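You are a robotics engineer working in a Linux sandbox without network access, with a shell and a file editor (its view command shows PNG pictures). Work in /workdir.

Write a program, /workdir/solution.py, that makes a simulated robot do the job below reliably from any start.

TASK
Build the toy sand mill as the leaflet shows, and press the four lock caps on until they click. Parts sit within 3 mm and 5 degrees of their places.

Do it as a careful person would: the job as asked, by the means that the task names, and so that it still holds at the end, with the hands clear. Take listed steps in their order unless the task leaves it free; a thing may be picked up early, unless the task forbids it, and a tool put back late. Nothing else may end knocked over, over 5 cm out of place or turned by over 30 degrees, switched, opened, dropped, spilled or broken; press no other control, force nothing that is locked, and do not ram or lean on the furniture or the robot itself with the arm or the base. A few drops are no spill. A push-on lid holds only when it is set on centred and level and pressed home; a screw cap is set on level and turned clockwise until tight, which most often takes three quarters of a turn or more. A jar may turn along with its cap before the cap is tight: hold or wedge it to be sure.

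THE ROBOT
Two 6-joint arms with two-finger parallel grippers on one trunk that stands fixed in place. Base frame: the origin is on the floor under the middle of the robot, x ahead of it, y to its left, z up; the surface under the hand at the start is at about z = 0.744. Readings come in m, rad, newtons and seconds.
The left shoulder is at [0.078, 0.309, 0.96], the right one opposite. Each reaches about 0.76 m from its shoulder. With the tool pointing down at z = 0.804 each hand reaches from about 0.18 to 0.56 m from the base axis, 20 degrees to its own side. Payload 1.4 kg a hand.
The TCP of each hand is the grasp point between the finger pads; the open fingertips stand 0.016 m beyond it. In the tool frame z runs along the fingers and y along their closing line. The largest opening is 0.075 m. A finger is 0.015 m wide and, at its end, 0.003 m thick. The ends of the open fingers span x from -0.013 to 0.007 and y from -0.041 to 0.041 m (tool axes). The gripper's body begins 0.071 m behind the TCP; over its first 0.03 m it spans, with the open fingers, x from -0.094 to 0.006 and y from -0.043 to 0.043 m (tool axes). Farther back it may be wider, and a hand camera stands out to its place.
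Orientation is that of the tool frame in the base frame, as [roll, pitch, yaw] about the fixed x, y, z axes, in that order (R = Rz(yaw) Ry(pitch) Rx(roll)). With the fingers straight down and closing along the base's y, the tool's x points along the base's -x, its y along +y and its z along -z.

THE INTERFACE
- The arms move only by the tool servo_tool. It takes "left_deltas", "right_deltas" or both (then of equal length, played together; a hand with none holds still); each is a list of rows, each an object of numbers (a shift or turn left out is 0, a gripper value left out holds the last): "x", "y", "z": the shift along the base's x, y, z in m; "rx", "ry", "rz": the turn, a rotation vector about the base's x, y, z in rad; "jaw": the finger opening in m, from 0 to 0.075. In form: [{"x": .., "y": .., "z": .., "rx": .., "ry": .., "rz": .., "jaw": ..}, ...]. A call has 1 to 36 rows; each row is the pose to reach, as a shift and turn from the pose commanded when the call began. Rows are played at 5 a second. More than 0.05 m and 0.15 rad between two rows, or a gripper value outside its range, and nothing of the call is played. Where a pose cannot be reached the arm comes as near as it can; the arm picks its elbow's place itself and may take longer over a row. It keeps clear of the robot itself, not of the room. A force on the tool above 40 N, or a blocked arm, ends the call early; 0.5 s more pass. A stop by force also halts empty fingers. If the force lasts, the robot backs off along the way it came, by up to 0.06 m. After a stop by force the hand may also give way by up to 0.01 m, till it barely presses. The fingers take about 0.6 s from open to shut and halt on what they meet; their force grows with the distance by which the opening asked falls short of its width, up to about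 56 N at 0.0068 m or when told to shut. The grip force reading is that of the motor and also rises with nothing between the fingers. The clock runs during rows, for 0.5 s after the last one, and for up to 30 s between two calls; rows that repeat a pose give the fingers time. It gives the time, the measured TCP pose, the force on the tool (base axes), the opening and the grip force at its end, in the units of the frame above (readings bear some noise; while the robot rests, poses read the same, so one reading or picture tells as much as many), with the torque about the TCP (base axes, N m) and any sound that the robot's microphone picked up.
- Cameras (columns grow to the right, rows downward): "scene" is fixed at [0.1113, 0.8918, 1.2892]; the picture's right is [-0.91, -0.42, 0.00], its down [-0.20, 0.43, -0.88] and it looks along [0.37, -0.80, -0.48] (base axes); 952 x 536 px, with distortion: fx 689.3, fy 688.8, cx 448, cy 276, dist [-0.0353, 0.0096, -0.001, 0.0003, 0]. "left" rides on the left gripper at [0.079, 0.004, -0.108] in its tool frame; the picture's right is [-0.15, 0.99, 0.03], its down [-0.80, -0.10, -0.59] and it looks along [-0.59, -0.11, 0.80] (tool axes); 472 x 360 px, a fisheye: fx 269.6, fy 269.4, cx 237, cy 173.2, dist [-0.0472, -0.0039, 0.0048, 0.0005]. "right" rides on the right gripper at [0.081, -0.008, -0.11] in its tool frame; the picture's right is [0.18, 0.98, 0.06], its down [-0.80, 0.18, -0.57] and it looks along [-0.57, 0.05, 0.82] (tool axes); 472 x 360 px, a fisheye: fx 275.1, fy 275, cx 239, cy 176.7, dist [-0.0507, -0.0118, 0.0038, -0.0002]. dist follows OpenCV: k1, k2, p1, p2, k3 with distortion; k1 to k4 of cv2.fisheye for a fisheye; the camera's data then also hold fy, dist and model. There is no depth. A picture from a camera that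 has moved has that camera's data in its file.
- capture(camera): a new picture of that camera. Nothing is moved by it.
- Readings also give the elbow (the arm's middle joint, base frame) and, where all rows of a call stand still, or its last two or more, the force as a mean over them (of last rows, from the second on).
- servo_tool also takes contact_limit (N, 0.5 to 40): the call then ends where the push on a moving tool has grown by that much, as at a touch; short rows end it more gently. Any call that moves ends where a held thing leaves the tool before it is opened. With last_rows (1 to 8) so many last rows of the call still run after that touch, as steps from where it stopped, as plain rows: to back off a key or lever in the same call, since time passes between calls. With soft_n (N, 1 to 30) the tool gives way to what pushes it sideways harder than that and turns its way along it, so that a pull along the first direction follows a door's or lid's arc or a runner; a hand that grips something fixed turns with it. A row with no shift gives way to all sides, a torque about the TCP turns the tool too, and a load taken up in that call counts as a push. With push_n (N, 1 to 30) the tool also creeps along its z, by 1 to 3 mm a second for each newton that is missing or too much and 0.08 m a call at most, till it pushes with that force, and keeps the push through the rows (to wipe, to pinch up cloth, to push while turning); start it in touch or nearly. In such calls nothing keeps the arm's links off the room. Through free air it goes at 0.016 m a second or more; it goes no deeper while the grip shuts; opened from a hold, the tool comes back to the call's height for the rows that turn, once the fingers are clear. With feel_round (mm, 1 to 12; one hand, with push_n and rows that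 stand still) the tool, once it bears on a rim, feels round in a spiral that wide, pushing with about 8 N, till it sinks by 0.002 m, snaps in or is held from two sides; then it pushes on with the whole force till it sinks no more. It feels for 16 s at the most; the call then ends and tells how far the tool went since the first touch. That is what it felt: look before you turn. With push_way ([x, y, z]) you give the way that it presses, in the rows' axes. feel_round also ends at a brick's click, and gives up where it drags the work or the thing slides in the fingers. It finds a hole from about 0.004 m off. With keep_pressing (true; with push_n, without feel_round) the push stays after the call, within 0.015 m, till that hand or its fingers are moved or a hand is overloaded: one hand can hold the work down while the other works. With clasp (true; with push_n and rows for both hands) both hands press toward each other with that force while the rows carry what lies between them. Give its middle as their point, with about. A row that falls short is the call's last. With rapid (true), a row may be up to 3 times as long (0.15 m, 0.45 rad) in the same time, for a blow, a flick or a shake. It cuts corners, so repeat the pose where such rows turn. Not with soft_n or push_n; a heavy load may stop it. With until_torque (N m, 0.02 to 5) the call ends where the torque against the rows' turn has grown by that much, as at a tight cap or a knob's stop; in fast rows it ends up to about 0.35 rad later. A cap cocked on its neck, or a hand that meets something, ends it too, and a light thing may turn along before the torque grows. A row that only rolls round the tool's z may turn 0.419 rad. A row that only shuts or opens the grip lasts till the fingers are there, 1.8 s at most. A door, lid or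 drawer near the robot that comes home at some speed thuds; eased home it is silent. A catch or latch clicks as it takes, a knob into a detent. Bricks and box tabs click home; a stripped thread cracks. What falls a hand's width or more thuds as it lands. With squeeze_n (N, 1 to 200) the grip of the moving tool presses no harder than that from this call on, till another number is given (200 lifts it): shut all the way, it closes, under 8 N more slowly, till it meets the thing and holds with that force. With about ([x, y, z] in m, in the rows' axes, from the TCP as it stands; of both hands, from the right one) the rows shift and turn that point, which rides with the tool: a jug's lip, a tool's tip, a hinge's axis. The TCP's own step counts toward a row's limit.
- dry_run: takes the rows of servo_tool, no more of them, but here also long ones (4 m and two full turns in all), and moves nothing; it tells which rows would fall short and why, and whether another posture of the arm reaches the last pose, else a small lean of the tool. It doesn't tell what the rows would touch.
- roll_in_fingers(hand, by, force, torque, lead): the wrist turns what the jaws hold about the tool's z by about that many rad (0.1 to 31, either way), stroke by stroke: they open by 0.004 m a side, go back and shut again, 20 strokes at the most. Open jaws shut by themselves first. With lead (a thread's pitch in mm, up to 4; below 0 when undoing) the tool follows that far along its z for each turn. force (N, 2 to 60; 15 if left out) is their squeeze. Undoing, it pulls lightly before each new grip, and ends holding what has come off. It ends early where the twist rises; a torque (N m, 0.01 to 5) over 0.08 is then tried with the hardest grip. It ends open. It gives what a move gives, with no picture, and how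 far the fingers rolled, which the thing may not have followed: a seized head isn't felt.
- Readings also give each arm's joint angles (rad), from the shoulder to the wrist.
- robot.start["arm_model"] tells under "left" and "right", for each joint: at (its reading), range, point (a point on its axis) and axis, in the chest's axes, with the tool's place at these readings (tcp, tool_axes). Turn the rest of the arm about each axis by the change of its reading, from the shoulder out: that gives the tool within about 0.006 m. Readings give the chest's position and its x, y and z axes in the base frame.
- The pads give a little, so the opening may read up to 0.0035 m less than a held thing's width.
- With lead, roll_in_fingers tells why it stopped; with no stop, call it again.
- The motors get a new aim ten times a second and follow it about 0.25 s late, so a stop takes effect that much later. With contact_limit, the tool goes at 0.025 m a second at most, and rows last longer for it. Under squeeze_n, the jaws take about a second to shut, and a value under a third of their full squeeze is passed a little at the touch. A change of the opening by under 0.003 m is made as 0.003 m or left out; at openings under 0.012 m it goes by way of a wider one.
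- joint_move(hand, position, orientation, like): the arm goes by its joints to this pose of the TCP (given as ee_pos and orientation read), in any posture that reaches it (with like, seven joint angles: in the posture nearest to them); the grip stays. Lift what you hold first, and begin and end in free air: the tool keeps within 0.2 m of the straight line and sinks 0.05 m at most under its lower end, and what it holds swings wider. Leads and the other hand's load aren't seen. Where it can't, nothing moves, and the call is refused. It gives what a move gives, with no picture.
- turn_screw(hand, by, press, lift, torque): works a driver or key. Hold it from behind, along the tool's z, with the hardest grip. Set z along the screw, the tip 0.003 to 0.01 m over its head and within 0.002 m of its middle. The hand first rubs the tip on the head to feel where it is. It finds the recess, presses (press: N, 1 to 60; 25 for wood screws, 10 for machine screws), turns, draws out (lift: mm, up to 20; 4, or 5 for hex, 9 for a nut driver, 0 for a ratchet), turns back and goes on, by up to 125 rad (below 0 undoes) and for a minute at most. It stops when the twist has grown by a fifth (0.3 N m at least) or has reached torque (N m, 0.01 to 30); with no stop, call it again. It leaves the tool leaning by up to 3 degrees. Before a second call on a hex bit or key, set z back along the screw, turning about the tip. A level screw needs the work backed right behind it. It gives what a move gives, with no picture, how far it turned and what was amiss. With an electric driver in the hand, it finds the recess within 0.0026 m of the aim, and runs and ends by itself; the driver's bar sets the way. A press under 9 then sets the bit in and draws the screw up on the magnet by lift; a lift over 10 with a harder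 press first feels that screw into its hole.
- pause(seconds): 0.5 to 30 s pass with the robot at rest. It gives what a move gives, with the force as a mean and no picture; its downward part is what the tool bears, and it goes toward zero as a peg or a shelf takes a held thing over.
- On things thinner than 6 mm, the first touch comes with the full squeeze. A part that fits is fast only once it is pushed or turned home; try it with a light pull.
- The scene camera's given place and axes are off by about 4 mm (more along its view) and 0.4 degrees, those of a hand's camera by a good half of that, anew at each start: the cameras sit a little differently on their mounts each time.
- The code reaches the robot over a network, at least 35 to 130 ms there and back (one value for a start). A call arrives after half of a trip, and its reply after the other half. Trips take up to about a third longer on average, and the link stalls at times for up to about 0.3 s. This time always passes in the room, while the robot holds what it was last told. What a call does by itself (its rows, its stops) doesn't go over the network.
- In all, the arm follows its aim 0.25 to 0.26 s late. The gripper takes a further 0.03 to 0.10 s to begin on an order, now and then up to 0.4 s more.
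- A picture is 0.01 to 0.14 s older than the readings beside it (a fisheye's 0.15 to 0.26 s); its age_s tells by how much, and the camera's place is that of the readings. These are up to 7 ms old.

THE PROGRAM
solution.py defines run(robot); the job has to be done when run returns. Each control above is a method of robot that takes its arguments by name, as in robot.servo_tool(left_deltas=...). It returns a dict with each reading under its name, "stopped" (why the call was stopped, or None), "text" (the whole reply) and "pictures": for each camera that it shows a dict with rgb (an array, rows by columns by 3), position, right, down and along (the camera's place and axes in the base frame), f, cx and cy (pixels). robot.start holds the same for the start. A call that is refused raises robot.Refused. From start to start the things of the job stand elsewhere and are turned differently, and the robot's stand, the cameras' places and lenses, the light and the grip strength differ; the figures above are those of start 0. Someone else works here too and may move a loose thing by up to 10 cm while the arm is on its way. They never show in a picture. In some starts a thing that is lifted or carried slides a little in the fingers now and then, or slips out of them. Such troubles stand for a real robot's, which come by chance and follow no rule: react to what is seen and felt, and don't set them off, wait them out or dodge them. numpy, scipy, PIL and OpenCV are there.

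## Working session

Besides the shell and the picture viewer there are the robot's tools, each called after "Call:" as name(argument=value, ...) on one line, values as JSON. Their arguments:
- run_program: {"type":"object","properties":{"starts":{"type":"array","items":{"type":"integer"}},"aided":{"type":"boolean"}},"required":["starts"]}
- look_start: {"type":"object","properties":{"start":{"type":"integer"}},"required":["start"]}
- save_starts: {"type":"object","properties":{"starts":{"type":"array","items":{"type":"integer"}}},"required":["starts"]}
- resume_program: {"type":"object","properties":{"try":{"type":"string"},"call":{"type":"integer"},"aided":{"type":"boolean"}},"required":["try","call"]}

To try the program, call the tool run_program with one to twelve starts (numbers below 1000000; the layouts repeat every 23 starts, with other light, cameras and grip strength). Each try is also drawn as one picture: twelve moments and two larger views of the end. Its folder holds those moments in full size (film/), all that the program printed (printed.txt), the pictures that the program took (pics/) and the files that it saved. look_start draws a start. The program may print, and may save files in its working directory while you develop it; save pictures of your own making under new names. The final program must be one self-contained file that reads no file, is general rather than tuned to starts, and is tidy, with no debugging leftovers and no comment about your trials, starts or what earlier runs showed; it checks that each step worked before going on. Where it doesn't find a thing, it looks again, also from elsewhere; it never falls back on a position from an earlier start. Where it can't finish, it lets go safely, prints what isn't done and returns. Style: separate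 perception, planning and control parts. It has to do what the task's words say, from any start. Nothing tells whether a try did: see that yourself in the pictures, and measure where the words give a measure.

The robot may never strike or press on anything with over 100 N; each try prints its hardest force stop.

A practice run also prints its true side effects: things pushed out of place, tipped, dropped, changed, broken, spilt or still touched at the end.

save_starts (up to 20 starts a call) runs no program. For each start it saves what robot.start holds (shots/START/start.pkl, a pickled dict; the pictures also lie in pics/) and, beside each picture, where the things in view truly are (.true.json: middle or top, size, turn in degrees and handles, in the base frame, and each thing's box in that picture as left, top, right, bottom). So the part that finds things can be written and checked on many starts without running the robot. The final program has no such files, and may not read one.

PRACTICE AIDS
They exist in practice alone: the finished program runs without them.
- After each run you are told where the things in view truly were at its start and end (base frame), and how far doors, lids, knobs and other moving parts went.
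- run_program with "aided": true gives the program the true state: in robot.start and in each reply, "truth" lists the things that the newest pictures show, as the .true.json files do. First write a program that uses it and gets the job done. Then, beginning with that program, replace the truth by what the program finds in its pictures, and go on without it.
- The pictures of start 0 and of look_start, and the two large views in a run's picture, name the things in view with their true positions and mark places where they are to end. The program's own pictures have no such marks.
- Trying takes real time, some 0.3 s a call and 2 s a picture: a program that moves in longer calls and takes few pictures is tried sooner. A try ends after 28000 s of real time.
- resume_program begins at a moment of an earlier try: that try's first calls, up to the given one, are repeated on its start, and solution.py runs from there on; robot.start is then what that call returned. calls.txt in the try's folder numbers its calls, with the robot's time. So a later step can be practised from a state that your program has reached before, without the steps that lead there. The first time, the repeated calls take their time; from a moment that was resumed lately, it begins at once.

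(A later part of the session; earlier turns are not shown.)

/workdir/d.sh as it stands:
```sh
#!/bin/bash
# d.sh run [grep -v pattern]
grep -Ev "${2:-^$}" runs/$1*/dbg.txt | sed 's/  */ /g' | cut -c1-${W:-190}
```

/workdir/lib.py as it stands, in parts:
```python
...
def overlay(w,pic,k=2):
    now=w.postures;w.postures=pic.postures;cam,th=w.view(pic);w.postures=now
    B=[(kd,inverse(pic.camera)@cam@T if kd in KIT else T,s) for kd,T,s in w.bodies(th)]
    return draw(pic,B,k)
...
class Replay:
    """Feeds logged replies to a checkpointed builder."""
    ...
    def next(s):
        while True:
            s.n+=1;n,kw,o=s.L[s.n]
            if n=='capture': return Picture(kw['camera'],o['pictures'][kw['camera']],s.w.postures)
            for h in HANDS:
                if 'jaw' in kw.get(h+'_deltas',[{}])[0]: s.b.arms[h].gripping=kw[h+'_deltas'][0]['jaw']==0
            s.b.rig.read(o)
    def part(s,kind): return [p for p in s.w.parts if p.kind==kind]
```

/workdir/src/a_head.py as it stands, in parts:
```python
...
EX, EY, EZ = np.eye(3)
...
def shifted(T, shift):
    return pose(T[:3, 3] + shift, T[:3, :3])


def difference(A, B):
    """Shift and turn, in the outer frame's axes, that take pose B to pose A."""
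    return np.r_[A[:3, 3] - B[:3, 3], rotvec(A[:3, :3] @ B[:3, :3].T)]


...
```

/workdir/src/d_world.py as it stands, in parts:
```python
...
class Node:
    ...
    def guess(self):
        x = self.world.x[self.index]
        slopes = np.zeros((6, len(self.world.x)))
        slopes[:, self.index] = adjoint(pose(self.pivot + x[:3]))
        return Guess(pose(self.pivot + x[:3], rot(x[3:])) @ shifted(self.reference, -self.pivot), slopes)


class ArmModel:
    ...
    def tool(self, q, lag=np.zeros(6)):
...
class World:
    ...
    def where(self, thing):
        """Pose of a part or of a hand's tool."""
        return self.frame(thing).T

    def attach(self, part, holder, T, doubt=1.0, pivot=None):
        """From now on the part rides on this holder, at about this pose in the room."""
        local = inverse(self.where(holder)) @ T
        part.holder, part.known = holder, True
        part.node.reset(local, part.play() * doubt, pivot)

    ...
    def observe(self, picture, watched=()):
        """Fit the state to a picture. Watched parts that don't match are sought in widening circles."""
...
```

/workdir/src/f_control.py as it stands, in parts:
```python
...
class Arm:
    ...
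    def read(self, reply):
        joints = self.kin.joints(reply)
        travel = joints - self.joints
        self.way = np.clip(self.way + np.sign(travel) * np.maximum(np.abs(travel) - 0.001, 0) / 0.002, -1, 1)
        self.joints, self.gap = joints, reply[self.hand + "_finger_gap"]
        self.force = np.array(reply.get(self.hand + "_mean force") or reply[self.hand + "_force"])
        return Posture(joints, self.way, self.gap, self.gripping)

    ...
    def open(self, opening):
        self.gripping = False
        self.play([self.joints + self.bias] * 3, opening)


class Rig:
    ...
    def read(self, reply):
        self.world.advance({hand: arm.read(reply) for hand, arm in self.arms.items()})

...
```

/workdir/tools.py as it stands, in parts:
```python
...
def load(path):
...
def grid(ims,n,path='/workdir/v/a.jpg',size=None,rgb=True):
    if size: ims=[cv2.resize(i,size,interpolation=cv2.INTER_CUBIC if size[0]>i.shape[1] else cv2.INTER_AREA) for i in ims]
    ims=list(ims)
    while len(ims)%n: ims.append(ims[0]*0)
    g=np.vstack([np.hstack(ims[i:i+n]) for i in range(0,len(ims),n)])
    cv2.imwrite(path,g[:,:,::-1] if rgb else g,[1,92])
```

```bash
cd /workdir && cat tools.py; ./d.sh 008_start6 'pic |settle' | head -230
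```

```text
import pickle, cv2, numpy as np, glob, sys
np.set_printoptions(precision=4,suppress=True,linewidth=200)
def load(path):
    if not path.endswith('.pkl'): path=glob.glob(f'/workdir/runs/{path}*')[0]+'/log.pkl'
    out=[]
    with open(path,'rb') as f:
        while True:
            try: n,kw,o=pickle.load(f)
            except Exception: break
            for c,p in o.get('pictures',{}).items(): p['rgb']=cv2.imdecode(p['rgb'],1)
            out.append((n,kw,o))
    return out
def grid(ims,n,path='/workdir/v/a.jpg',size=None,rgb=True):
    if size: ims=[cv2.resize(i,size,interpolation=cv2.INTER_CUBIC if size[0]>i.shape[1] else cv2.INTER_AREA) for i in ims]
    ims=list(ims)
    while len(ims)%n: ims.append(ims[0]*0)
    g=np.vstack([np.hstack(ims[i:i+n]) for i in range(0,len(ims),n)])
    cv2.imwrite(path,g[:,:,::-1] if rgb else g,[1,92])
missing [] scale 1.0200
MOVE short left tilt 20 width 10 final cost 0.2 [526.6 269. 749.8] -> [346.6 37.4 761.5] call 25 wall 49 cpu 8
 down [ 1.2 -0.1 -0.8 -2.5 -5.6 4.4]
 seen [ 0.1 0. -1.2 -2.5 -2.7 4.9]
 gap 9.2 of 9.7
 in hand [-0.2 0.1 -1.1 -0.2 1.8 -5. ] gap 9.2
 down [ 1.3 -2.2 -0. -6.5 -7.5 -2.2]
 seen [ 1.5 -1.9 0.2 -6.4 -9.1 -1.8]
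 in [ 0.5 -0.1 -0.9 -11. -16. -4.9] [-1.9 1.4 2. ]
 push 3 [ 0.7 -0.2 -1.3 -11.2 -16.2 -5.3] [-0.4 0.3 0.6]
 push 8 [ 0.7 -0.5 -1.1 -11.4 -16.4 -5.1] [-0.9 0.4 2.8]
 push 14 [ 1.1 -0.6 -0.6 -13. -17.2 -5.3] [-1. 2.5 7.4]
 seen [ 0.5 -0.6 -0.5 -11.1 -15.2 -6. ]
 RESULT [-0.1 -0.3 0.4 1.9 5.6 0.4]
 TRUTH [ 0.3 -34.8 46.1] z [11.8 80.4] yaw 0.0 tilt 0 base [0.379, 0.051, 0.762] -69.0
MOVE short left tilt 10 width 10 final cost 0.4 [440.9 327.9 750.8] -> [412. 63. 762.3] call 50 wall 104 cpu 9
 down [ 1.8 0.3 -1.6 0.3 -3.6 3.5]
 seen [ 0.6 0.5 -1.7 -1.6 -0.9 4.6]
 gap 8.9 of 9.7
 in hand [ 0.9 0.4 -0.7 -0.9 1.2 15. ] gap 8.9
 down [ 0.1 0.4 0.3 -0.1 -0.4 -1.2]
 seen [ 0.1 0.3 0.1 -0.2 -0.2 0.2]
 in [ -0.1 -0.1 -0.8 -7.1 -10.6 4.2] [-1. 1.2 1.1]
 push 3 [ -0.1 0. -1.3 -6.1 -10.7 3.4] [-0.3 -0.6 0.4]
 push 8 [ -0.1 -0.2 -1.1 -6.3 -10.9 3.3] [-0.9 0. 4.4]
 push 14 [ 0.1 -0.2 -0.5 -7.7 -11.5 3.4] [-2.3 1.8 5.3]
 seen [ -0.1 -0.1 -0.7 -5.3 -10.5 4.4]
 RESULT [-0.1 -0.1 0.3 4.9 4. -4.1]
 TRUTH [-0.7 33.9 46.1] z [11.8 80.5] yaw 0.0 tilt 0 base [0.379, 0.051, 0.762] -69.0
MOVE big left tilt 10 width 33 final cost 1.3 [229.8 437. 785.6] -> [379.4 49.5 804.8] call 78 wall 164 cpu 11
 down [ 0.5 0.1 -2. 3.1 1.6 0.5]
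 seen [ 0.6 0.1 -1.8 6.1 0.5 0.5]
 gap 32.3 of 32.9
 in hand [ 0.9 -0. -1. 0.3 -5.4 -1.6] gap 32.3
 down [ 0.6 -0.9 0.5 1.3 -4.5 -1.2]
 seen [ 0.3 -0.6 0.4 2.5 -3.4 -0.1]
 in [ 0.3 -0. -0.8 -7.2 -17.6 -3.5] [-2.9 2.2 1.5]
 push 3 [ 0.5 -0.2 -1. -6.6 -18.1 -2. ] [-1.7 -0.3 1.3]
 push 6 [ 0.5 -0.5 -0.8 -8. -18.7 -2.2] [-2. 0.8 2.8]
 seen [ 0. -0.6 -0.8 -8.7 -17.4 -2.6]
 RESULT [ 0.7 -0.6 1. -129.8 -60.6 1. ]
 TRUTH [ 0.9 -0.4 53.1] z [10.8 94.3] yaw 0.0 tilt 15 base [0.379, 0.051, 0.762] -69.0
MOVE tall left tilt 20 width 10 final cost 0.1 [566.6 416.4 751.7] -> [346.8 36.3 820.2] call 102 wall 215 cpu 13
 down [ 1.2 -1.3 -0.3 -1.1 -4.3 -1.6]
 seen [ 0.8 -1.5 -0.1 -0.8 -3.3 -2. ]
 gap 8.9 of 9.7
 in hand [-0.7 -0.2 -1.4 7.7 -3.4 -2.5] gap 8.9
 down [ 0.9 -1.1 -0.6 -2.4 1.6 -4.6]
 seen [ 1.4 -1. 0.2 -3.8 -0.3 -2.6]
 in [ -0.2 -0.4 -2.3 -18. -10.7 5.2] [-0.9 0. 0.5]
 push 3 [ 1. -1.2 -1.9 -20.6 -12.9 4. ] [-1.9 1.1 0.5]
 push 8 [ 1.2 -1.1 -1.7 -21.3 -13.2 5. ] [0.6 0.7 1.8]
 push 14 [ 0.4 -0.7 -1.1 -19. -10.5 5.7] [-0.8 0.8 5.1]
 seen [ -0.3 -0.6 -1. -18.1 -9.6 4.5]
 RESULT [-0. -0. 0.1 5.2 1.4 -3.5]
 TRUTH [ 0.3 -34.9 116.1] z [ 67.9 165.3] yaw 0.0 tilt 0 base [0.379, 0.051, 0.762] -69.0
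MOVE tall left tilt 20 width 10 final cost 0.3 [379.9 269.6 752.2] -> [411.8 61.5 820.5] call 133 wall 279 cpu 15
 down [ 1. -0.9 -1.3 -1.4 -6. -1.6]
 seen [ 0.9 -0.5 -1.2 -1.1 -5.9 -1.6]
 gap 8.9 of 9.7
 in hand [ -0.6 0.3 -1.3 -3.1 -20.8 -11.1] gap 8.9
 down [ 1.9 0.4 -0.6 -2.1 -5.7 2.1]
 seen [ 1.5 0. -0.5 -3.6 -6.1 0.9]
 in [ 0.1 0.4 -1.4 -15.3 -18.7 6.1] [-0.9 1.7 -0.3]
 push 3 [ 0.3 0.8 -1.9 -15. -18.2 7.6] [-0.7 -0.4 2.4]
 push 8 [ 0.2 0.6 -1.7 -15. -18.1 7.5] [0.4 0.1 3.4]
 push 14 [ 0. 0.9 -0.9 -15.2 -17.1 7.3] [1.4 0.2 5.2]
 seen [ -0.3 0.6 -0.8 -14.2 -16.2 5.6]
 RESULT [-0.4 0.4 -0.2 3.1 3.3 -2.9]
 TRUTH [ -0.7 34. 116.2] z [ 67.9 165.4] yaw 0.0 tilt 0 base [0.379, 0.051, 0.762] -69.0
MOVE small left tilt 20 width 33 final cost 2.3 [246.7 325.6 777.9] -> [378.9 49.1 872.7] call 164 wall 343 cpu 16
 down [ 0.8 -0. -3.1 3. -0.4 0.9]
 seen [ 1. -0.3 -3. 2.4 -0. -0.9]
 gap 32.3 of 32.8
 in hand [ -0. 0.3 -0.5 -12.2 34.6 2.6] gap 32.3
 down [-1.8 -1.8 -0. -3.4 -4.6 -6.1]
 seen [-2.1 -1.9 -0.1 -2.7 -4.4 -6.8]
 in [ 0.3 -0.9 -8.3 11.7 -3.5 -6.1] [1. 0.3 8.2]
 push 3 [ 0.2 -1.1 -8.7 11.8 -3.3 -6.2] [-0.5 0.2 4.2]
 push 6 [ 0.3 -1.3 -8.6 12.4 -4.7 -5.6] [-0.2 0.7 3.9]
 seen [ 1.3 0.4 -9.1 15.6 -5. 0.5]
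 RESULT [ -0.1 -0.6 4.4 -25. 40. 37.1]
 TRUTH [ 0.2 -2.2 125.2] z [ 92.7 157.8] yaw 1.0 tilt 8 base [0.379, 0.051, 0.762] -69.0
MOVE deck left tilt 30 width 45 final cost 0.7 [554.6 4.7 753.4] -> [378.7 48.5 905.8] call 192 wall 404 cpu 18
 down [ 0.6 1.6 -0.6 1. -0.9 6.5]
 seen [ 1.2 1.2 -1.4 1.9 -2. 5.8]
 gap 47.9 of 44.6
 in hand [ 2.3 -1.2 -2.3 -47. -0.6 31.6] gap 47.9
 down [ 0. -0.4 -1.1 -7. 0.4 4.8]
 seen [ 0.2 -0.5 -0.4 -7.3 -0.5 3.7]
 in [ -7. 4.5 -13.6 22.4 43.8 1.6] [0.9 0. 8. ]
 push 3 [ -7.2 5. -14.5 23.3 46.6 3.5] [0.3 0.1 4.2]
 push 6 [ -7. 5.1 -14.5 23. 46.5 3.5] [-0.5 -0.1 2.9]
 seen [ -8. 5.1 -14.6 21.6 48.9 2.5]
 RESULT [-0.1 -0.2 -0.1 0. -0. 1.1]
 TRUTH [ 9.3 4.9 176.2] z [165.4 187. ] yaw 1.0 tilt 0 base [0.379, 0.051, 0.762] -69.0
MOVE cap left tilt 20 width 18 final cost 0.9 [247.2 -84.7 752.7] -> [332.4 72. 910.8] call 217 wall 460 cpu 22
 down [ 0.3 1.2 -1.1 2.6 3.2 4.9]
 seen [-0.4 1. -1.4 2.9 3.5 14.4]
 gap 17.2 of 18.4
 in hand [ -0.6 -0.1 -0.3 5.9 -16.4 -3.9] gap 17.2
 down [-2.9 -1.5 -3.6 1.2 10. -7.3]
 seen [-3.3 -1.5 -3.4 8.6 11.6 -8.2]
 seen [-1. 0.1 -3.3 21.1 1.6 4.8]
 in [ -3.1 0.6 -13.7 17.8 0.8 -15.5] [-3.9 3.9 7.3]
 push 3 [ -3.4 0.6 -14.7 16.7 4.7 -15.5] [-0.1 -0.7 3.1]
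 push 8 [ -3.3 0.9 -14.6 16.6 4.7 -15.3] [-0.2 1.4 3.1]
 push 16 [ -3.2 0.7 -14.3 16.1 3.2 -14.6] [-0.6 -0.2 5.6]
 push 28 [ -2.9 0.2 -13.8 14.2 0.6 -14.7] [-1.6 1.3 5.3]
 seen [ -3.3 0.1 -14.2 21.6 6. -14.4]
 RESULT [ 0. -0.5 0. 0. -0. -0. ]
 TRUTH [-35.8 -32.7 179.2] z [171.3 188.1] yaw 87.0 tilt 0 base [0.379, 0.051, 0.762] -69.0
MOVE cap left tilt 20 width 18 final cost 1.0 [266.3 12.2 752.9] -> [397.2 97.8 910.7] call 253 wall 563 cpu 27
 down [ 0.2 0.4 -2. -0.4 3.3 -3.4]
 seen [ 0.2 0. -2.3 -0.9 2.6 0.1]
 gap 16.8 of 18.4
 in hand [-0. 0. -0.5 6.1 -9.8 -1. ] gap 16.8
 down [-0.1 -2.1 -3.1 2.4 -1.7 -5.7]
 seen [-0.3 -2.1 -3.2 12.8 3.1 -6.4]
 in [ -2.8 -0.3 -13.8 14.5 8.4 72.9] [-3.5 2.4 6.2]
 push 3 [ -2.9 -0.6 -14.7 15.2 9.4 73. ] [ 0. -0.5 4.6]
 push 8 [ -3. -0.9 -14.6 14.1 8.7 73.6] [-1.2 -0.3 3.7]
 push 16 [ -2.9 -1.3 -14.3 12.5 7.7 72.8] [-3. 0.9 3.9]
 push 28 [ -2.3 -1.5 -13.7 10.4 4.1 74. ] [-0.8 0.8 6.1]
 seen [ -1.6 -0.6 -13.9 28.6 5.7 74.7]
 RESULT [-0.2 -0.1 -0.1 0. 0. -0. ]
 TRUTH [-38. 35.7 179.3] z [171.4 188.2] yaw 64.0 tilt 0 base [0.379, 0.051, 0.762] -69.0
MOVE cap left tilt 30 width 18 final cost 1.0 [ 405. -160.4 752.8] -> [425.5 25.3 910.5] call 284 wall 658 cpu 30
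 down [ 3.3 -2.3 3.2 -10.9 -13.2 -0.3]
 seen [ 3.1 -1.6 3.2 -8.7 -10.2 0.2]
 gap 16.8 of 18.4
 in hand [-0.2 -0. -0.1 0. -3.8 -0.4] gap 16.8
 down [-2.5 0.3 -3. 4.5 6.3 -1.5]
 seen [-3. 0.4 -3.5 10. 9.9 -0.5]
 seen [-2.4 0.9 -3.6 16.2 8.6 21.9]
 in [ -2.7 3.5 -14.2 24.3 19.7 83.5] [-4.1 2.7 5.6]
 push 3 [ -2.9 4. -15.7 24.9 22.7 85.1] [0.4 0.7 3.7]
 push 8 [ -2.4 3.8 -15.5 24.1 21.6 84.9] [1.2 1. 5.2]
 push 16 [ -1.8 3. -14.7 21.2 18.1 83.6] [-0.5 1.1 6.8]
 push 28 [ -2. 2.8 -14. 20. 18. 83.3] [-0.8 0.5 8.6]
 seen [ -1.9 3.1 -14.2 23.5 17.4 86.4]
 RESULT [-0.3 -0.2 -0.4 -0. -0. 0. ]
 TRUTH [ 39.6 29.1 179.1] z [171.2 188. ] yaw -79.0 tilt 0 base [0.379, 0.05, 0.762] -69.0
MOVE cap right tilt 20 width 18 final cost 0.9 [420.7 -88.1 752.5] -> [360.5 -0.8 910.5] call 320 wall 785 cpu 33
 down [-0.2 0.6 -2.1 -1. -7.2 -6.1]
 seen [-0.1 -0.1 -2.7 -1.3 -5.6 -7.4]
 gap 0.0 of 18.5
 in hand [0. 0. 0. 0. 0. 0.] gap 0.0
 down [-0.1 -0.3 -0.3 -0.5 -2.4 -1.1]
 seen [ 0.6 -0.8 -0.3 -1. -3.6 -2.4]
 in [ -1. -0.7 -10.8 0.8 3.3 44.9] [-2. -2.8 5.1]
 push 3 [ -0.5 -1. -11.4 -0.5 3.1 43.8] [-0.2 0.1 2.9]
 push 8 [ 0. -0.6 -11.2 0.4 0.7 44. ] [0.3 0.2 5.3]
 push 16 [ 0.4 -0.6 -11. 1.6 -1.1 42.4] [-1.2 -2.9 1.2]
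 push 28 [ 1. 0. -10.4 3.6 -4. 42.5] [-0.3 0. 7.9]
 seen [ 0.4 -0. -11.2 1. -2.7 45.5]
 RESULT [-0.4 -0.7 -0.2 -0. 0. -0. ]
 TRUTH [ 41.8 29.3 179.1] z [171.3 188. ] yaw -78.0 tilt 0 base [0.379, 0.05, 0.762] -69.0
MOVE hopper left tilt 20 width 2 final cost 0.0 [ 334.9 -117.1 752.3] -> [379.1 48.6 916.3] call 349 wall 869 cpu 35
 down [ 1.2 1.4 -1.7 -0.4 -2. 5.9]
 seen [ 0.2 0.8 -1.6 -0.9 -1.1 4.5]
 gap 5.0 of 2.0
 in hand [ 6.2 -4.7 3.1 64.9 53. -34.6] gap 4.6
 down [ -3.4 -0.5 -12. 9.4 25.2 -7.4]
 seen [ -3.4 -0. -12.2 18. 18.7 -7. ]
 seen [ -4.9 2.8 -7.7 29.1 15.4 -58.7]
 seen [ -4.6 3.9 -6.9 30.6 11.4 -72.6]
 in [ -9.8 2.1 -18.9 16.1 33.9 9.5] [-1.8 2.4 10.2]
 push 3 [-11.2 1.2 -20.4 14.1 40.8 7.1] [-1.8 2.4 2.6]
 push 6 [-11. 1.4 -20.6 13.9 40.9 6.7] [-0.4 0.8 4.1]
 seen [-11. 0.4 -21.4 4.3 40.8 6.3]
 RESULT [ 0.7 0.1 0.5 -0. -0. -0. ]
 TRUTH [ 12. 3.8 205.7] z [165.4 245.1] yaw 41.0 tilt 18 base [0.379, 0.051, 0.762] -69.0
MOVE sieve right tilt 30 width 16 final cost 0.6 [ 362.3 -354.4 752.3] -> [380. 48.9 962.6] call 393 wall 1042 cpu 38
 down [ 1.2 -0.4 -2.2 3.4 -1.2 -2.7]
 seen [ 0.9 -0.2 -2.8 4.8 1.3 -2.2]
 gap 14.2 of 15.8
 in hand [-0.1 0. -0.2 -2. 5.6 -1.5] gap 14.2
 down [ -0.3 -2. -7.9 -19. 6.7 -0.1]
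 seen [ 0.1 -1.9 -7.5 -19.8 5.8 -1.4]
 seen [ -0.9 -4.5 -7.3 -31. 14.4 -4.7]
 seen [ -3.6 -5.6 -7.7 -31.2 37.4 -54.8]
 in [ -3.9 -5.9 -17.7 -28.9 36.4 -49.4] [-0.2 -0.2 7.2]
 push 3 [ -3.9 -6.8 -19. -33.7 38.4 -51.3] [-1.8 -1. 2.8]
 push 6 [ -3.5 -6.9 -18.8 -34. 36.9 -52.2] [-0.4 -0.9 3.7]
 seen [ -4.2 -6.3 -18.6 -33.2 37.5 -49.5]
 RESULT [ 0.7 0.1 0.5 -0. 0. 0. ]
 TRUTH [ 7.1 -0.6 234.3] z [212.6 255.9] yaw 26.0 tilt 14 base [0.379, 0.051, 0.762] -69.0
END wall 1243 cpu 40
```

View /workdir/runs/008_start6/film.png

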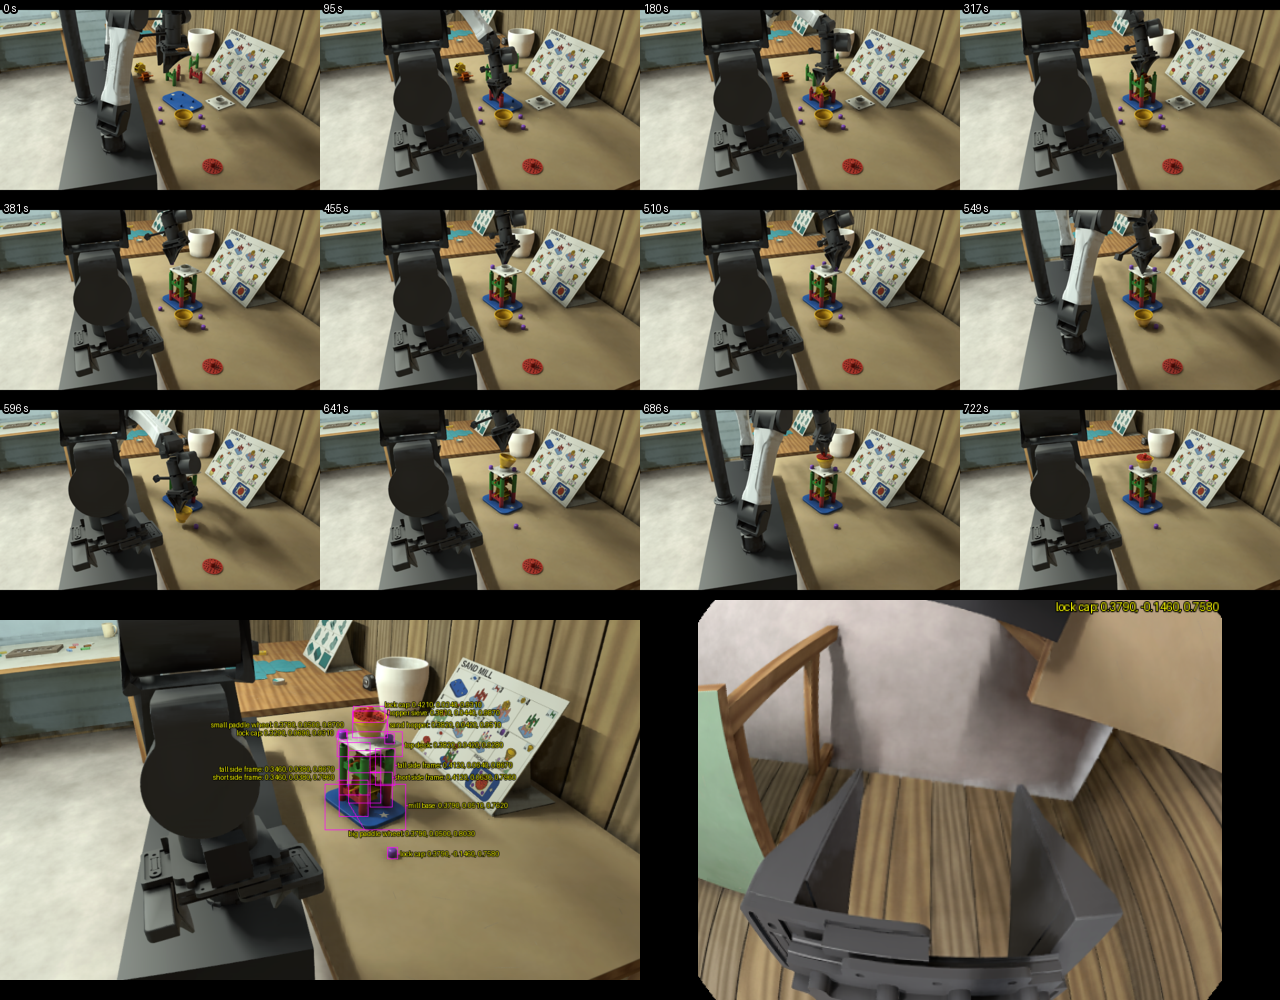

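View /workdir/start0/pics/000_scene.png

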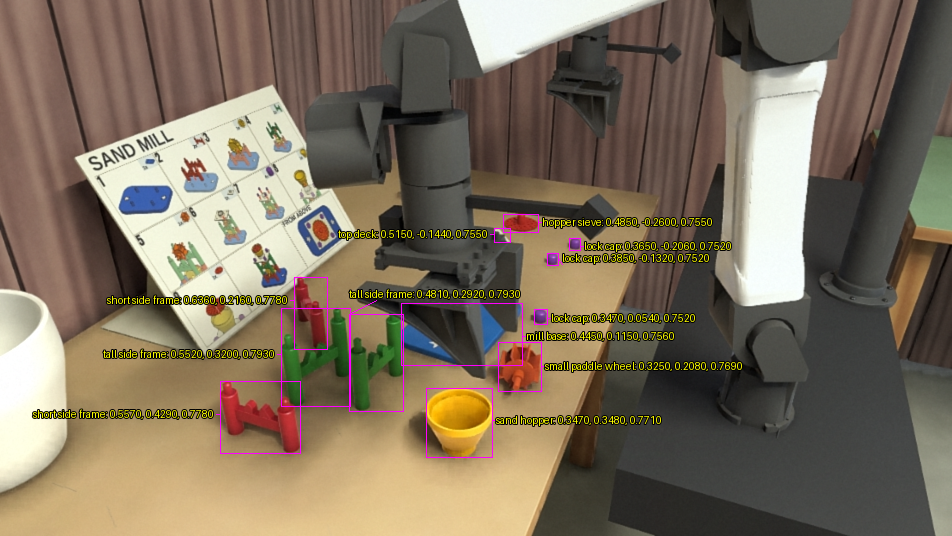

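```bash
cd /workdir && cat t16.py; ls runs/008_start6/ck; cat > t17.py <<'EOF'
from lib import *
R=Replay('008_start6',192);w=R.w;b=R.b
deck=R.part('deck')[0];arm=b.arms['left']
ims=[]
def look(n):
    for _ in range(n):
        p=R.next();w.observe(p,[deck]);print(R.n,p.name,p.matches.get(deck),np.round(difference(deck.node.guess().T,deck.node.reference)*1000,1))
        if p.name!='scene': ims.append(overlay(w,p))
look(2)
T=w.where(deck)
# advance to grip
while True:
    n,kw,o=R.L[R.n+1]
    R.n+=1;b.rig.read(o)
    if kw.get('left_deltas',[{}])[0].get('jaw')==0: arm.gripping=True;b.rig.read(o);break
across=arm.tool[:3,1]
w.attach(deck,'left',shifted(T,across*(across@(arm.tool-T)[:3,3])),pivot=0.01*EZ)
look(6)
grid(ims,3,size=(700,534))
EOF
python3 t17.py
```

```text
from lib import *
r=Replay('008_start6',192);w=r.w;d=r.part('deck')[0];ims=[]
for k in range(2):
    p=r.next();w.observe(p,[d]);print(p.matches[d])
    for z in (5,21):
        x,y=np.meshgrid(np.arange(-60,60,0.25),np.arange(-60,60,0.25));px=p.locate(apply(w.where(d),level(np.c_[x.ravel(),y.ravel()],z)*MM*w.scale)).reshape(480,480,2)
        im=p.sample(px).astype(np.uint8)
        if z==21:
            for R in (20,24):
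                for u in circle(R,30): cv2.circle(im,tuple(int(v) for v in (u*4+240).round()),1,(255,0,0),-1)
        else:
            for m,_ in d.shape.marks:
                for u in m[:,:2]*1000: cv2.circle(im,tuple(int(v) for v in (u*4+240).round()),1,(255,0,0),-1)
        ims.append(im)
grid(ims,4)
102.pkl
133.pkl
164.pkl
192.pkl
217.pkl
25.pkl
253.pkl
284.pkl
320.pkl
349.pkl
393.pkl
50.pkl
78.pkl
194 left (199, np.float64(0.9454377576800314)) [-2.5 -0.9  0.2 -0.5  0.7 -0.5]
196 left (172, np.float64(0.9651162790697675)) [-2.4 -0.8  0.2 -0.4  0.6 -0.4]
200 left (171, np.float64(0.9566377119119827)) [-0.6  0.3 -0.1 -7.4 -8.4 -0.1]
201 scene (64, np.float64(0.9598956393858652)) [-0.5  0.3 -0.1 -7.1 -6.6  0. ]
204 left (171, 0.0) [-0.5  0.3 -0.1 -7.1 -6.6  0. ]
205 scene (67, np.float64(0.9848996986006424)) [-0.4  0.3 -0.3 -6.7 -6.2  0.2]
207 left (171, np.float64(0.9713075566982313)) [-0.5  0.3 -0.2 -6.3 -6.6 -0.3]
208 scene (67, np.float64(0.9948465547356043)) [-0.5  0.3 -0.2 -6.7 -6.9 -0.3]
```

View /workdir/v/a.jpg

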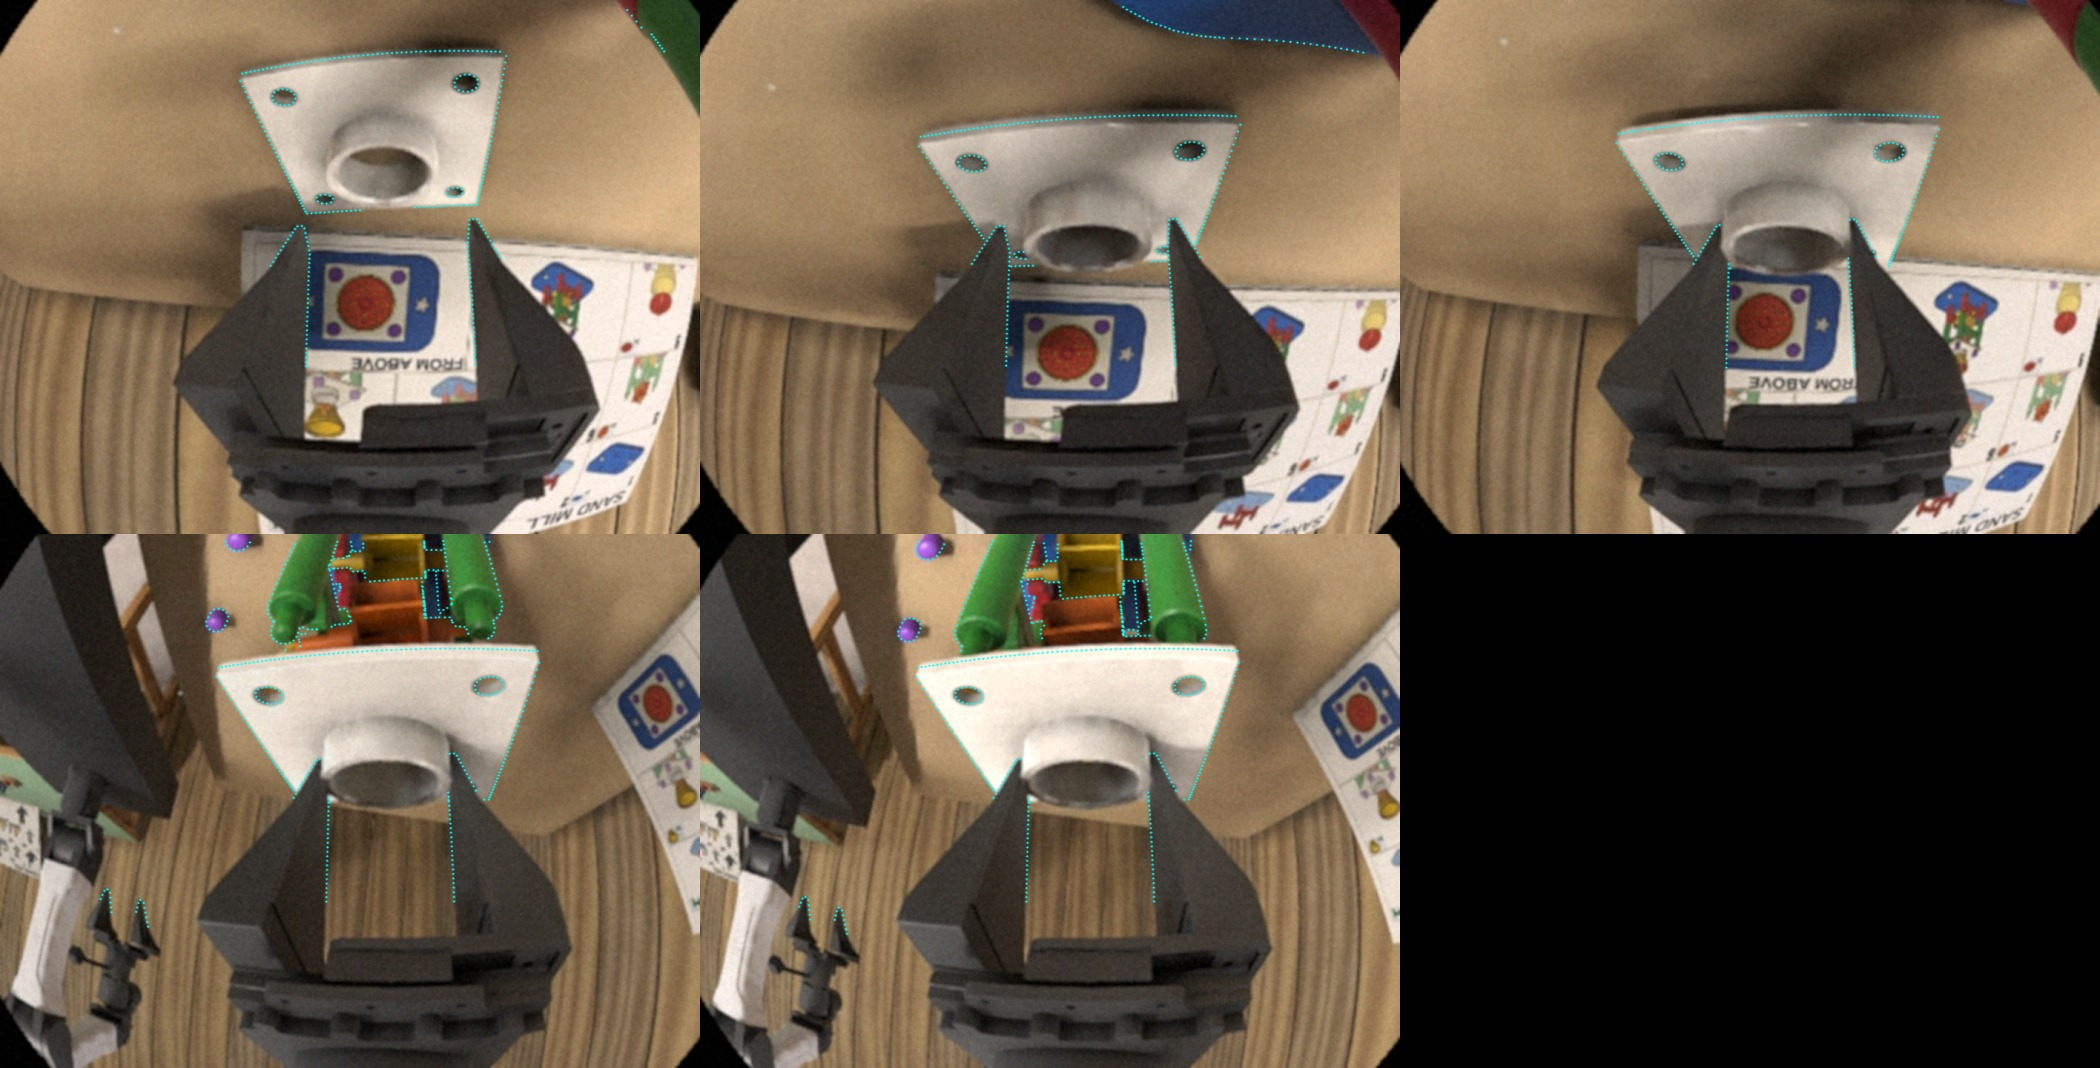

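```bash
cd /workdir && cat >> t17.py <<'EOF'
EOF
sed -i 's/^look(6)/of=World.fit\ndef fit(s,p,ig):\n    r=of(s,p,ig);print("   fit",[(q.kind,round(m),p.matches[q][0],round(p.matches[q][1],2)) for q,m in r[1].items()],np.round(difference(deck.node.guess().T,deck.node.reference)*1000,1));return r\nWorld.fit=fit\nlook(6)/' t17.py && python3 t17.py
```

```text
194 left (199, np.float64(0.9454377576800314)) [-2.5 -0.9  0.2 -0.5  0.7 -0.5]
196 left (172, np.float64(0.9651162790697675)) [-2.4 -0.8  0.2 -0.4  0.6 -0.4]
   fit [('deck', 0, 171, np.float64(0.96))] [-0.6  0.3 -0.1 -7.4 -8.4 -0.1]
200 left (171, np.float64(0.9566377119119827)) [-0.6  0.3 -0.1 -7.4 -8.4 -0.1]
   fit [('base', 0, 50, np.float64(1.0)), ('tall', 0, 46, np.float64(0.96)), ('tall', 1, 94, np.float64(0.94)), ('short', 0, 18, np.float64(0.95)), ('short', 0, 46, np.float64(0.89)), ('hopper', 0, 59, np.float64(0.94)), ('sieve', 0, 53, np.float64(1.0)), ('big', 0, 35, np.float64(0.57)), ('small', 2, 43, np.float64(0.58)), ('deck', 2, 64, np.float64(0.96)), ('cap', 0, 15, np.float64(1.0)), ('cap', 0, 16, np.float64(1.0)), ('cap', 0, 14, np.float64(1.0)), ('cap', 0, 16, np.float64(1.0))] [-0.5  0.3 -0.1 -7.1 -6.6  0. ]
201 scene (64, np.float64(0.9598956393858652)) [-0.5  0.3 -0.1 -7.1 -6.6  0. ]
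   fit [('base', 0, 1, np.float64(0.0)), ('tall', 3, 48, np.float64(0.92)), ('tall', 1, 56, np.float64(0.86)), ('short', 0, 10, np.float64(0.02)), ('short', 0, 13, np.float64(0.94)), ('hopper', 0, 2, np.float64(0.0)), ('big', 2, 41, np.float64(0.95)), ('small', 3, 60, np.float64(0.75)), ('deck', 0, 171, np.float64(0.07)), ('cap', 0, 15, np.float64(1.0)), ('cap', 0, 8, np.float64(1.0))] [-0.5  0.3 -0.1 -7.1 -6.6  0. ]
   fit [('base', 0, 1, np.float64(0.0)), ('tall', 3, 48, np.float64(0.92)), ('tall', 1, 56, np.float64(0.86)), ('short', 0, 10, np.float64(0.02)), ('short', 0, 13, np.float64(0.94)), ('hopper', 0, 2, np.float64(0.0)), ('big', 2, 41, np.float64(0.97)), ('small', 3, 60, np.float64(0.77)), ('deck', 0, 171, np.float64(0.07)), ('cap', 0, 15, np.float64(1.0)), ('cap', 0, 8, np.float64(1.0))] [-0.5  0.3 -0.1 -7.1 -6.6  0. ]
   fit [('base', 0, 1, np.float64(0.0)), ('tall', 3, 48, np.float64(0.92)), ('tall', 1, 56, np.float64(0.86)), ('short', 0, 10, np.float64(0.02)), ('short', 0, 13, np.float64(0.94)), ('hopper', 0, 2, np.float64(0.0)), ('big', 2, 41, np.float64(0.95)), ('small', 3, 60, np.float64(0.75)), ('deck', 0, 171, np.float64(0.07)), ('cap', 0, 15, np.float64(1.0)), ('cap', 0, 8, np.float64(1.0))] [-0.5  0.3 -0.1 -7.1 -6.6  0. ]
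   fit [('base', 0, 1, np.float64(0.0)), ('tall', 3, 48, np.float64(0.92)), ('tall', 1, 56, np.float64(0.86)), ('short', 0, 10, np.float64(0.02)), ('short', 0, 13, np.float64(0.94)), ('hopper', 0, 2, np.float64(0.0)), ('big', 2, 41, np.float64(0.95)), ('small', 3, 60, np.float64(0.75)), ('deck', 0, 171, np.float64(0.07)), ('cap', 0, 15, np.float64(1.0)), ('cap', 0, 8, np.float64(1.0))] [-0.5  0.3 -0.1 -7.1 -6.6  0. ]
204 left (171, 0.0) [-0.5  0.3 -0.1 -7.1 -6.6  0. ]
   fit [('base', 0, 50, np.float64(1.0)), ('tall', 0, 45, np.float64(0.93)), ('tall', 1, 93, np.float64(0.95)), ('short', 0, 18, np.float64(0.89)), ('short', 0, 46, np.float64(0.89)), ('hopper', 0, 59, np.float64(0.94)), ('sieve', 0, 53, np.float64(1.0)), ('big', 0, 35, np.float64(0.58)), ('small', 2, 40, np.float64(0.6)), ('deck', 1, 67, np.float64(0.98)), ('cap', 0, 15, np.float64(1.0)), ('cap', 0, 16, np.float64(1.0)), ('cap', 0, 14, np.float64(1.0)), ('cap', 0, 16, np.float64(1.0))] [-0.4  0.3 -0.3 -6.7 -6.2  0.2]
205 scene (67, np.float64(0.9848996986006424)) [-0.4  0.3 -0.3 -6.7 -6.2  0.2]
   fit [('base', 0, 5, np.float64(0.94)), ('tall', 3, 45, np.float64(0.93)), ('tall', 1, 52, np.float64(0.83)), ('short', 0, 10, np.float64(0.1)), ('short', 0, 15, np.float64(0.77)), ('big', 1, 59, np.float64(0.98)), ('small', 2, 52, np.float64(0.87)), ('deck', 0, 171, np.float64(0.97)), ('cap', 0, 16, np.float64(1.0)), ('cap', 0, 12, np.float64(1.0))] [-0.5  0.3 -0.2 -6.3 -6.6 -0.3]
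207 left (171, np.float64(0.9713075566982313)) [-0.5  0.3 -0.2 -6.3 -6.6 -0.3]
   fit [('base', 0, 50, np.float64(1.0)), ('tall', 0, 37, np.float64(0.92)), ('tall', 1, 85, np.float64(0.98)), ('short', 0, 18, np.float64(0.89)), ('short', 0, 45, np.float64(0.91)), ('hopper', 0, 59, np.float64(0.96)), ('sieve', 0, 53, np.float64(1.0)), ('big', 0, 35, np.float64(0.58)), ('small', 1, 28, np.float64(0.51)), ('deck', 1, 67, np.float64(0.99)), ('cap', 0, 15, np.float64(1.0)), ('cap', 0, 16, np.float64(1.0)), ('cap', 0, 14, np.float64(1.0)), ('cap', 0, 16, np.float64(1.0))] [-0.5  0.3 -0.2 -6.7 -6.9 -0.3]
208 scene (67, np.float64(0.9948465547356043)) [-0.5  0.3 -0.2 -6.7 -6.9 -0.3]
```

```bash
cd /workdir && python3 - <<'EOF'
import pickle
f=open('runs/008_start3/log.pkl','rb');i=0;seen=set()
while True:
    try:n,kw,o=pickle.load(f)
    except EOFError:break
    ks=frozenset(o)
    if ks not in seen:
        seen.add(ks);print(i,n,{k:(str(v)[:100]) for k,v in o.items() if not k.startswith(('left_','right_','chest')) and k not in('text','pictures','truth','arm_model')})
    i+=1
EOF
./d.sh 008_start3 'pic |settle|push|down|seen' | head -70
```

```text
0 start {'stopped': 'None', 'time': '0.0'}
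1 servo_tool {'stopped': 'None', 'time': '6.8', "right joints allow a turn about the tool's z of": '[2.269, -2.269]', 'wall': '3.1354689598083496'}
2 servo_tool {'stopped': 'None', 'time': '10.0', "left joints allow a turn about the tool's z of": '[2.094, -2.094]', 'wall': '2.1691458225250244'}
3 capture {'stopped': 'None', 'taken': '', 'wall': '0.8286378383636475'}
33 servo_tool {'stopped': 'None', 'time': '77.6', "left joints allow a turn about the tool's z of": '[2.443, -1.745]', 'wall': '1.6437585353851318'}
98 servo_tool {'stopped': 'None', 'time': '173.3', "right joints allow a turn about the tool's z of": '[3.84, -0.349]', 'wall': '0.8078267574310303'}
122 servo_tool {'stopped': 'None', 'time': '214.8', "left joints allow a turn about the tool's z of": '[1.745, -2.443]', 'heard': 'thud, thud, thud, thud', 'wall': '2.352982759475708'}
204 servo_tool {'stopped': 'stopped in row 17 (left hand): the arm was blocked (hand on something outside); the commanded pose i', 'time': '358.7', "left joints allow a turn about the tool's z of": '[0.698, 0.0]', 'stops so far': '1', 'stopped in row 17 (left hand)': 'the arm was blocked (hand on something outside); the commanded pose is now the measured one', 'wall': '2.7308597564697266'}
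missing [] scale 1.0229
MOVE short left tilt 20 width 10 final cost 0.2 [601.3 212.2 750.6] -> [422.2 56.5 762.2] call 24 wall 48 cpu 8
 gap 9.2 of 9.7
 in hand [ 0. 0.3 0.1 -6.3 3.5 2.6] gap 9.2
 in [ 0.8 -0.4 -0.7 -12.5 -11.6 -4.3] [-2.2 2. 1.9]
 RESULT [-0.2 0.2 0.4 3.9 4.7 1. ]
 TRUTH [ 0.4 -33.9 45.9] z [11.7 81.1] yaw 0.0 tilt 0 base [0.451, 0.073, 0.758] -79.0
MOVE short left tilt 20 width 19 final cost 2.6 [478.9 259.1 750.4] -> [491.7 69.9 761.9] call 56 wall 111 cpu 10
 gap 18.5 of 19.0
 in hand [ -2.2 0.5 -0.9 -23.8 23.7 -12.4] gap 18.5
 in [ -1.2 0.4 -8.7 10.3 0. -12.4] [-3.2 2.4 3.6]
 RESULT [ 0. 0. 0. -0. 0. -0.]
 TRUTH [-0.7 34.2 46. ] z [11.7 81.2] yaw 0.0 tilt 0 base [0.443, 0.076, 0.758] -78.0
MOVE big right tilt 30 width 33 final cost 2.1 [ 363.8 -300.4 785.6] -> [456.9 62.5 804.5] call 88 wall 167 cpu 12
 gap 0.0 of 33.0
 in hand [0. 0. 0. 0. 0. 0.] gap 0.0
 in [ 0.1 -0.2 0. 9.8 -11.5 0.6] [-1.1 -1.1 1.4]
 RESULT [-0.1 0. 0.1 -0. 0. -0.7]
 TRUTH [ 334.5 -200.5 17.6] z [-16.6 51.8] yaw -20.0 tilt 0 base [0.436, 0.067, 0.78] -79.0
MOVE tall left tilt 20 width 10 final cost 0.1 [504.9 491.8 750.3] -> [422.6 56.2 818.9] call 117 wall 210 cpu 15
 !! 122 ['heard: thud, thud, thud, thud']
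 gap 8.9 of 9.7
 in hand [-0.3 0.1 -1.1 1.1 -7.3 -5.4] gap 8.9
 in [ 0.4 -0.1 -1.1 -11.5 -18.3 -3.1] [-1.7 0.9 -0.9]
 RESULT [-0. -0. 0.2 0. -0. 0.6]
 TRUTH [782.3 537.6 772.7] z [723.8 821.6] yaw -82.0 tilt 0 base [-0.324, -0.569, 0.018] 9.0
MOVE tall left tilt 20 width 10 final cost 0.4 [440.7 287.7 750.5] -> [491.7 69.5 818.8] call 145 wall 273 cpu 17
 gap 9.2 of 9.7
 in hand [ -1.4 -0. -1.5 1.2 -18.1 -6.9] gap 9.2
 in [ 0.1 0. 1.2 -6.5 -16.9 8.2] [-1.5 0.3 -0.7]
 RESULT [ 0. 0. 0. -0. -0. 0.]
 TRUTH [844.3 532.1 773.1] z [724.2 822.1] yaw -85.0 tilt 0 base [-0.324, -0.569, 0.018] 9.0
MOVE small right tilt 20 width 33 relay cost 4.3 [ 491.6 -344.2 775.8] -> [ 380. -170. 776.2] call 177 wall 338 cpu 20
 gap 32.3 of 33.0
 in hand [ 0.7 -0. -0.8 -0.4 1.2 1.9] gap 32.3
 in [-0. -0.7 -1.8 1. -6.2 2.7] [-1.1 -0.8 -0.3]
MOVE small left tilt 20 width 33 final cost 1.2 [ 377.8 -170. 776. ] -> [457.2 62.7 871.4] call 197 wall 371 cpu 21
 !! 204 ['stops so far: 1', 'stopped in row 17 (left hand): the arm was blocked (hand on something outside); the commanded pose is now the measured one']
Traceback (most recent call last):
 File "solution.py", line 1815, in run
 b.build()
 ~~~~~~~^^
 File "solution.py", line 1738, in build
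 self.pick(move)
 ~~~~~~~~~^^^^^^
 File "solution.py", line 1676, in pick
 self.nudge(T, focus, weights)
 ~~~~~~~~~~^^^^^^^^^^^^^^^^^^^
 File "solution.py", line 1574, in nudge
 self.follow(np.linspace(self.joints, q, int(np.linalg.norm(error[:3]) / 0.004) + 3)[1:], free=free)
 ~~~~~~~~~~~^^^^^^^^^^^^^^^^^^^^^^^^^^^^^^^^^^^^^^^^^^^^^^^^^^^^^^^^^^^^^^^^^^^^^^^^^^^^^^^^^^^^^^^^
 File "solution.py", line 1533, in follow
 self.play(aims + aims[-1:], jaw)
 ~~~~~~~~~^^^^^^^^^^^^^^^^^^^^^^^
 File "solution.py", line 1523, in play
 raise Setback(reply["stopped"])
<run_path>.Setback: stopped in row 17 (left hand): the arm was blocked (hand on something outside); the commanded pose is now the measured one

END wall 387 cpu 22
```

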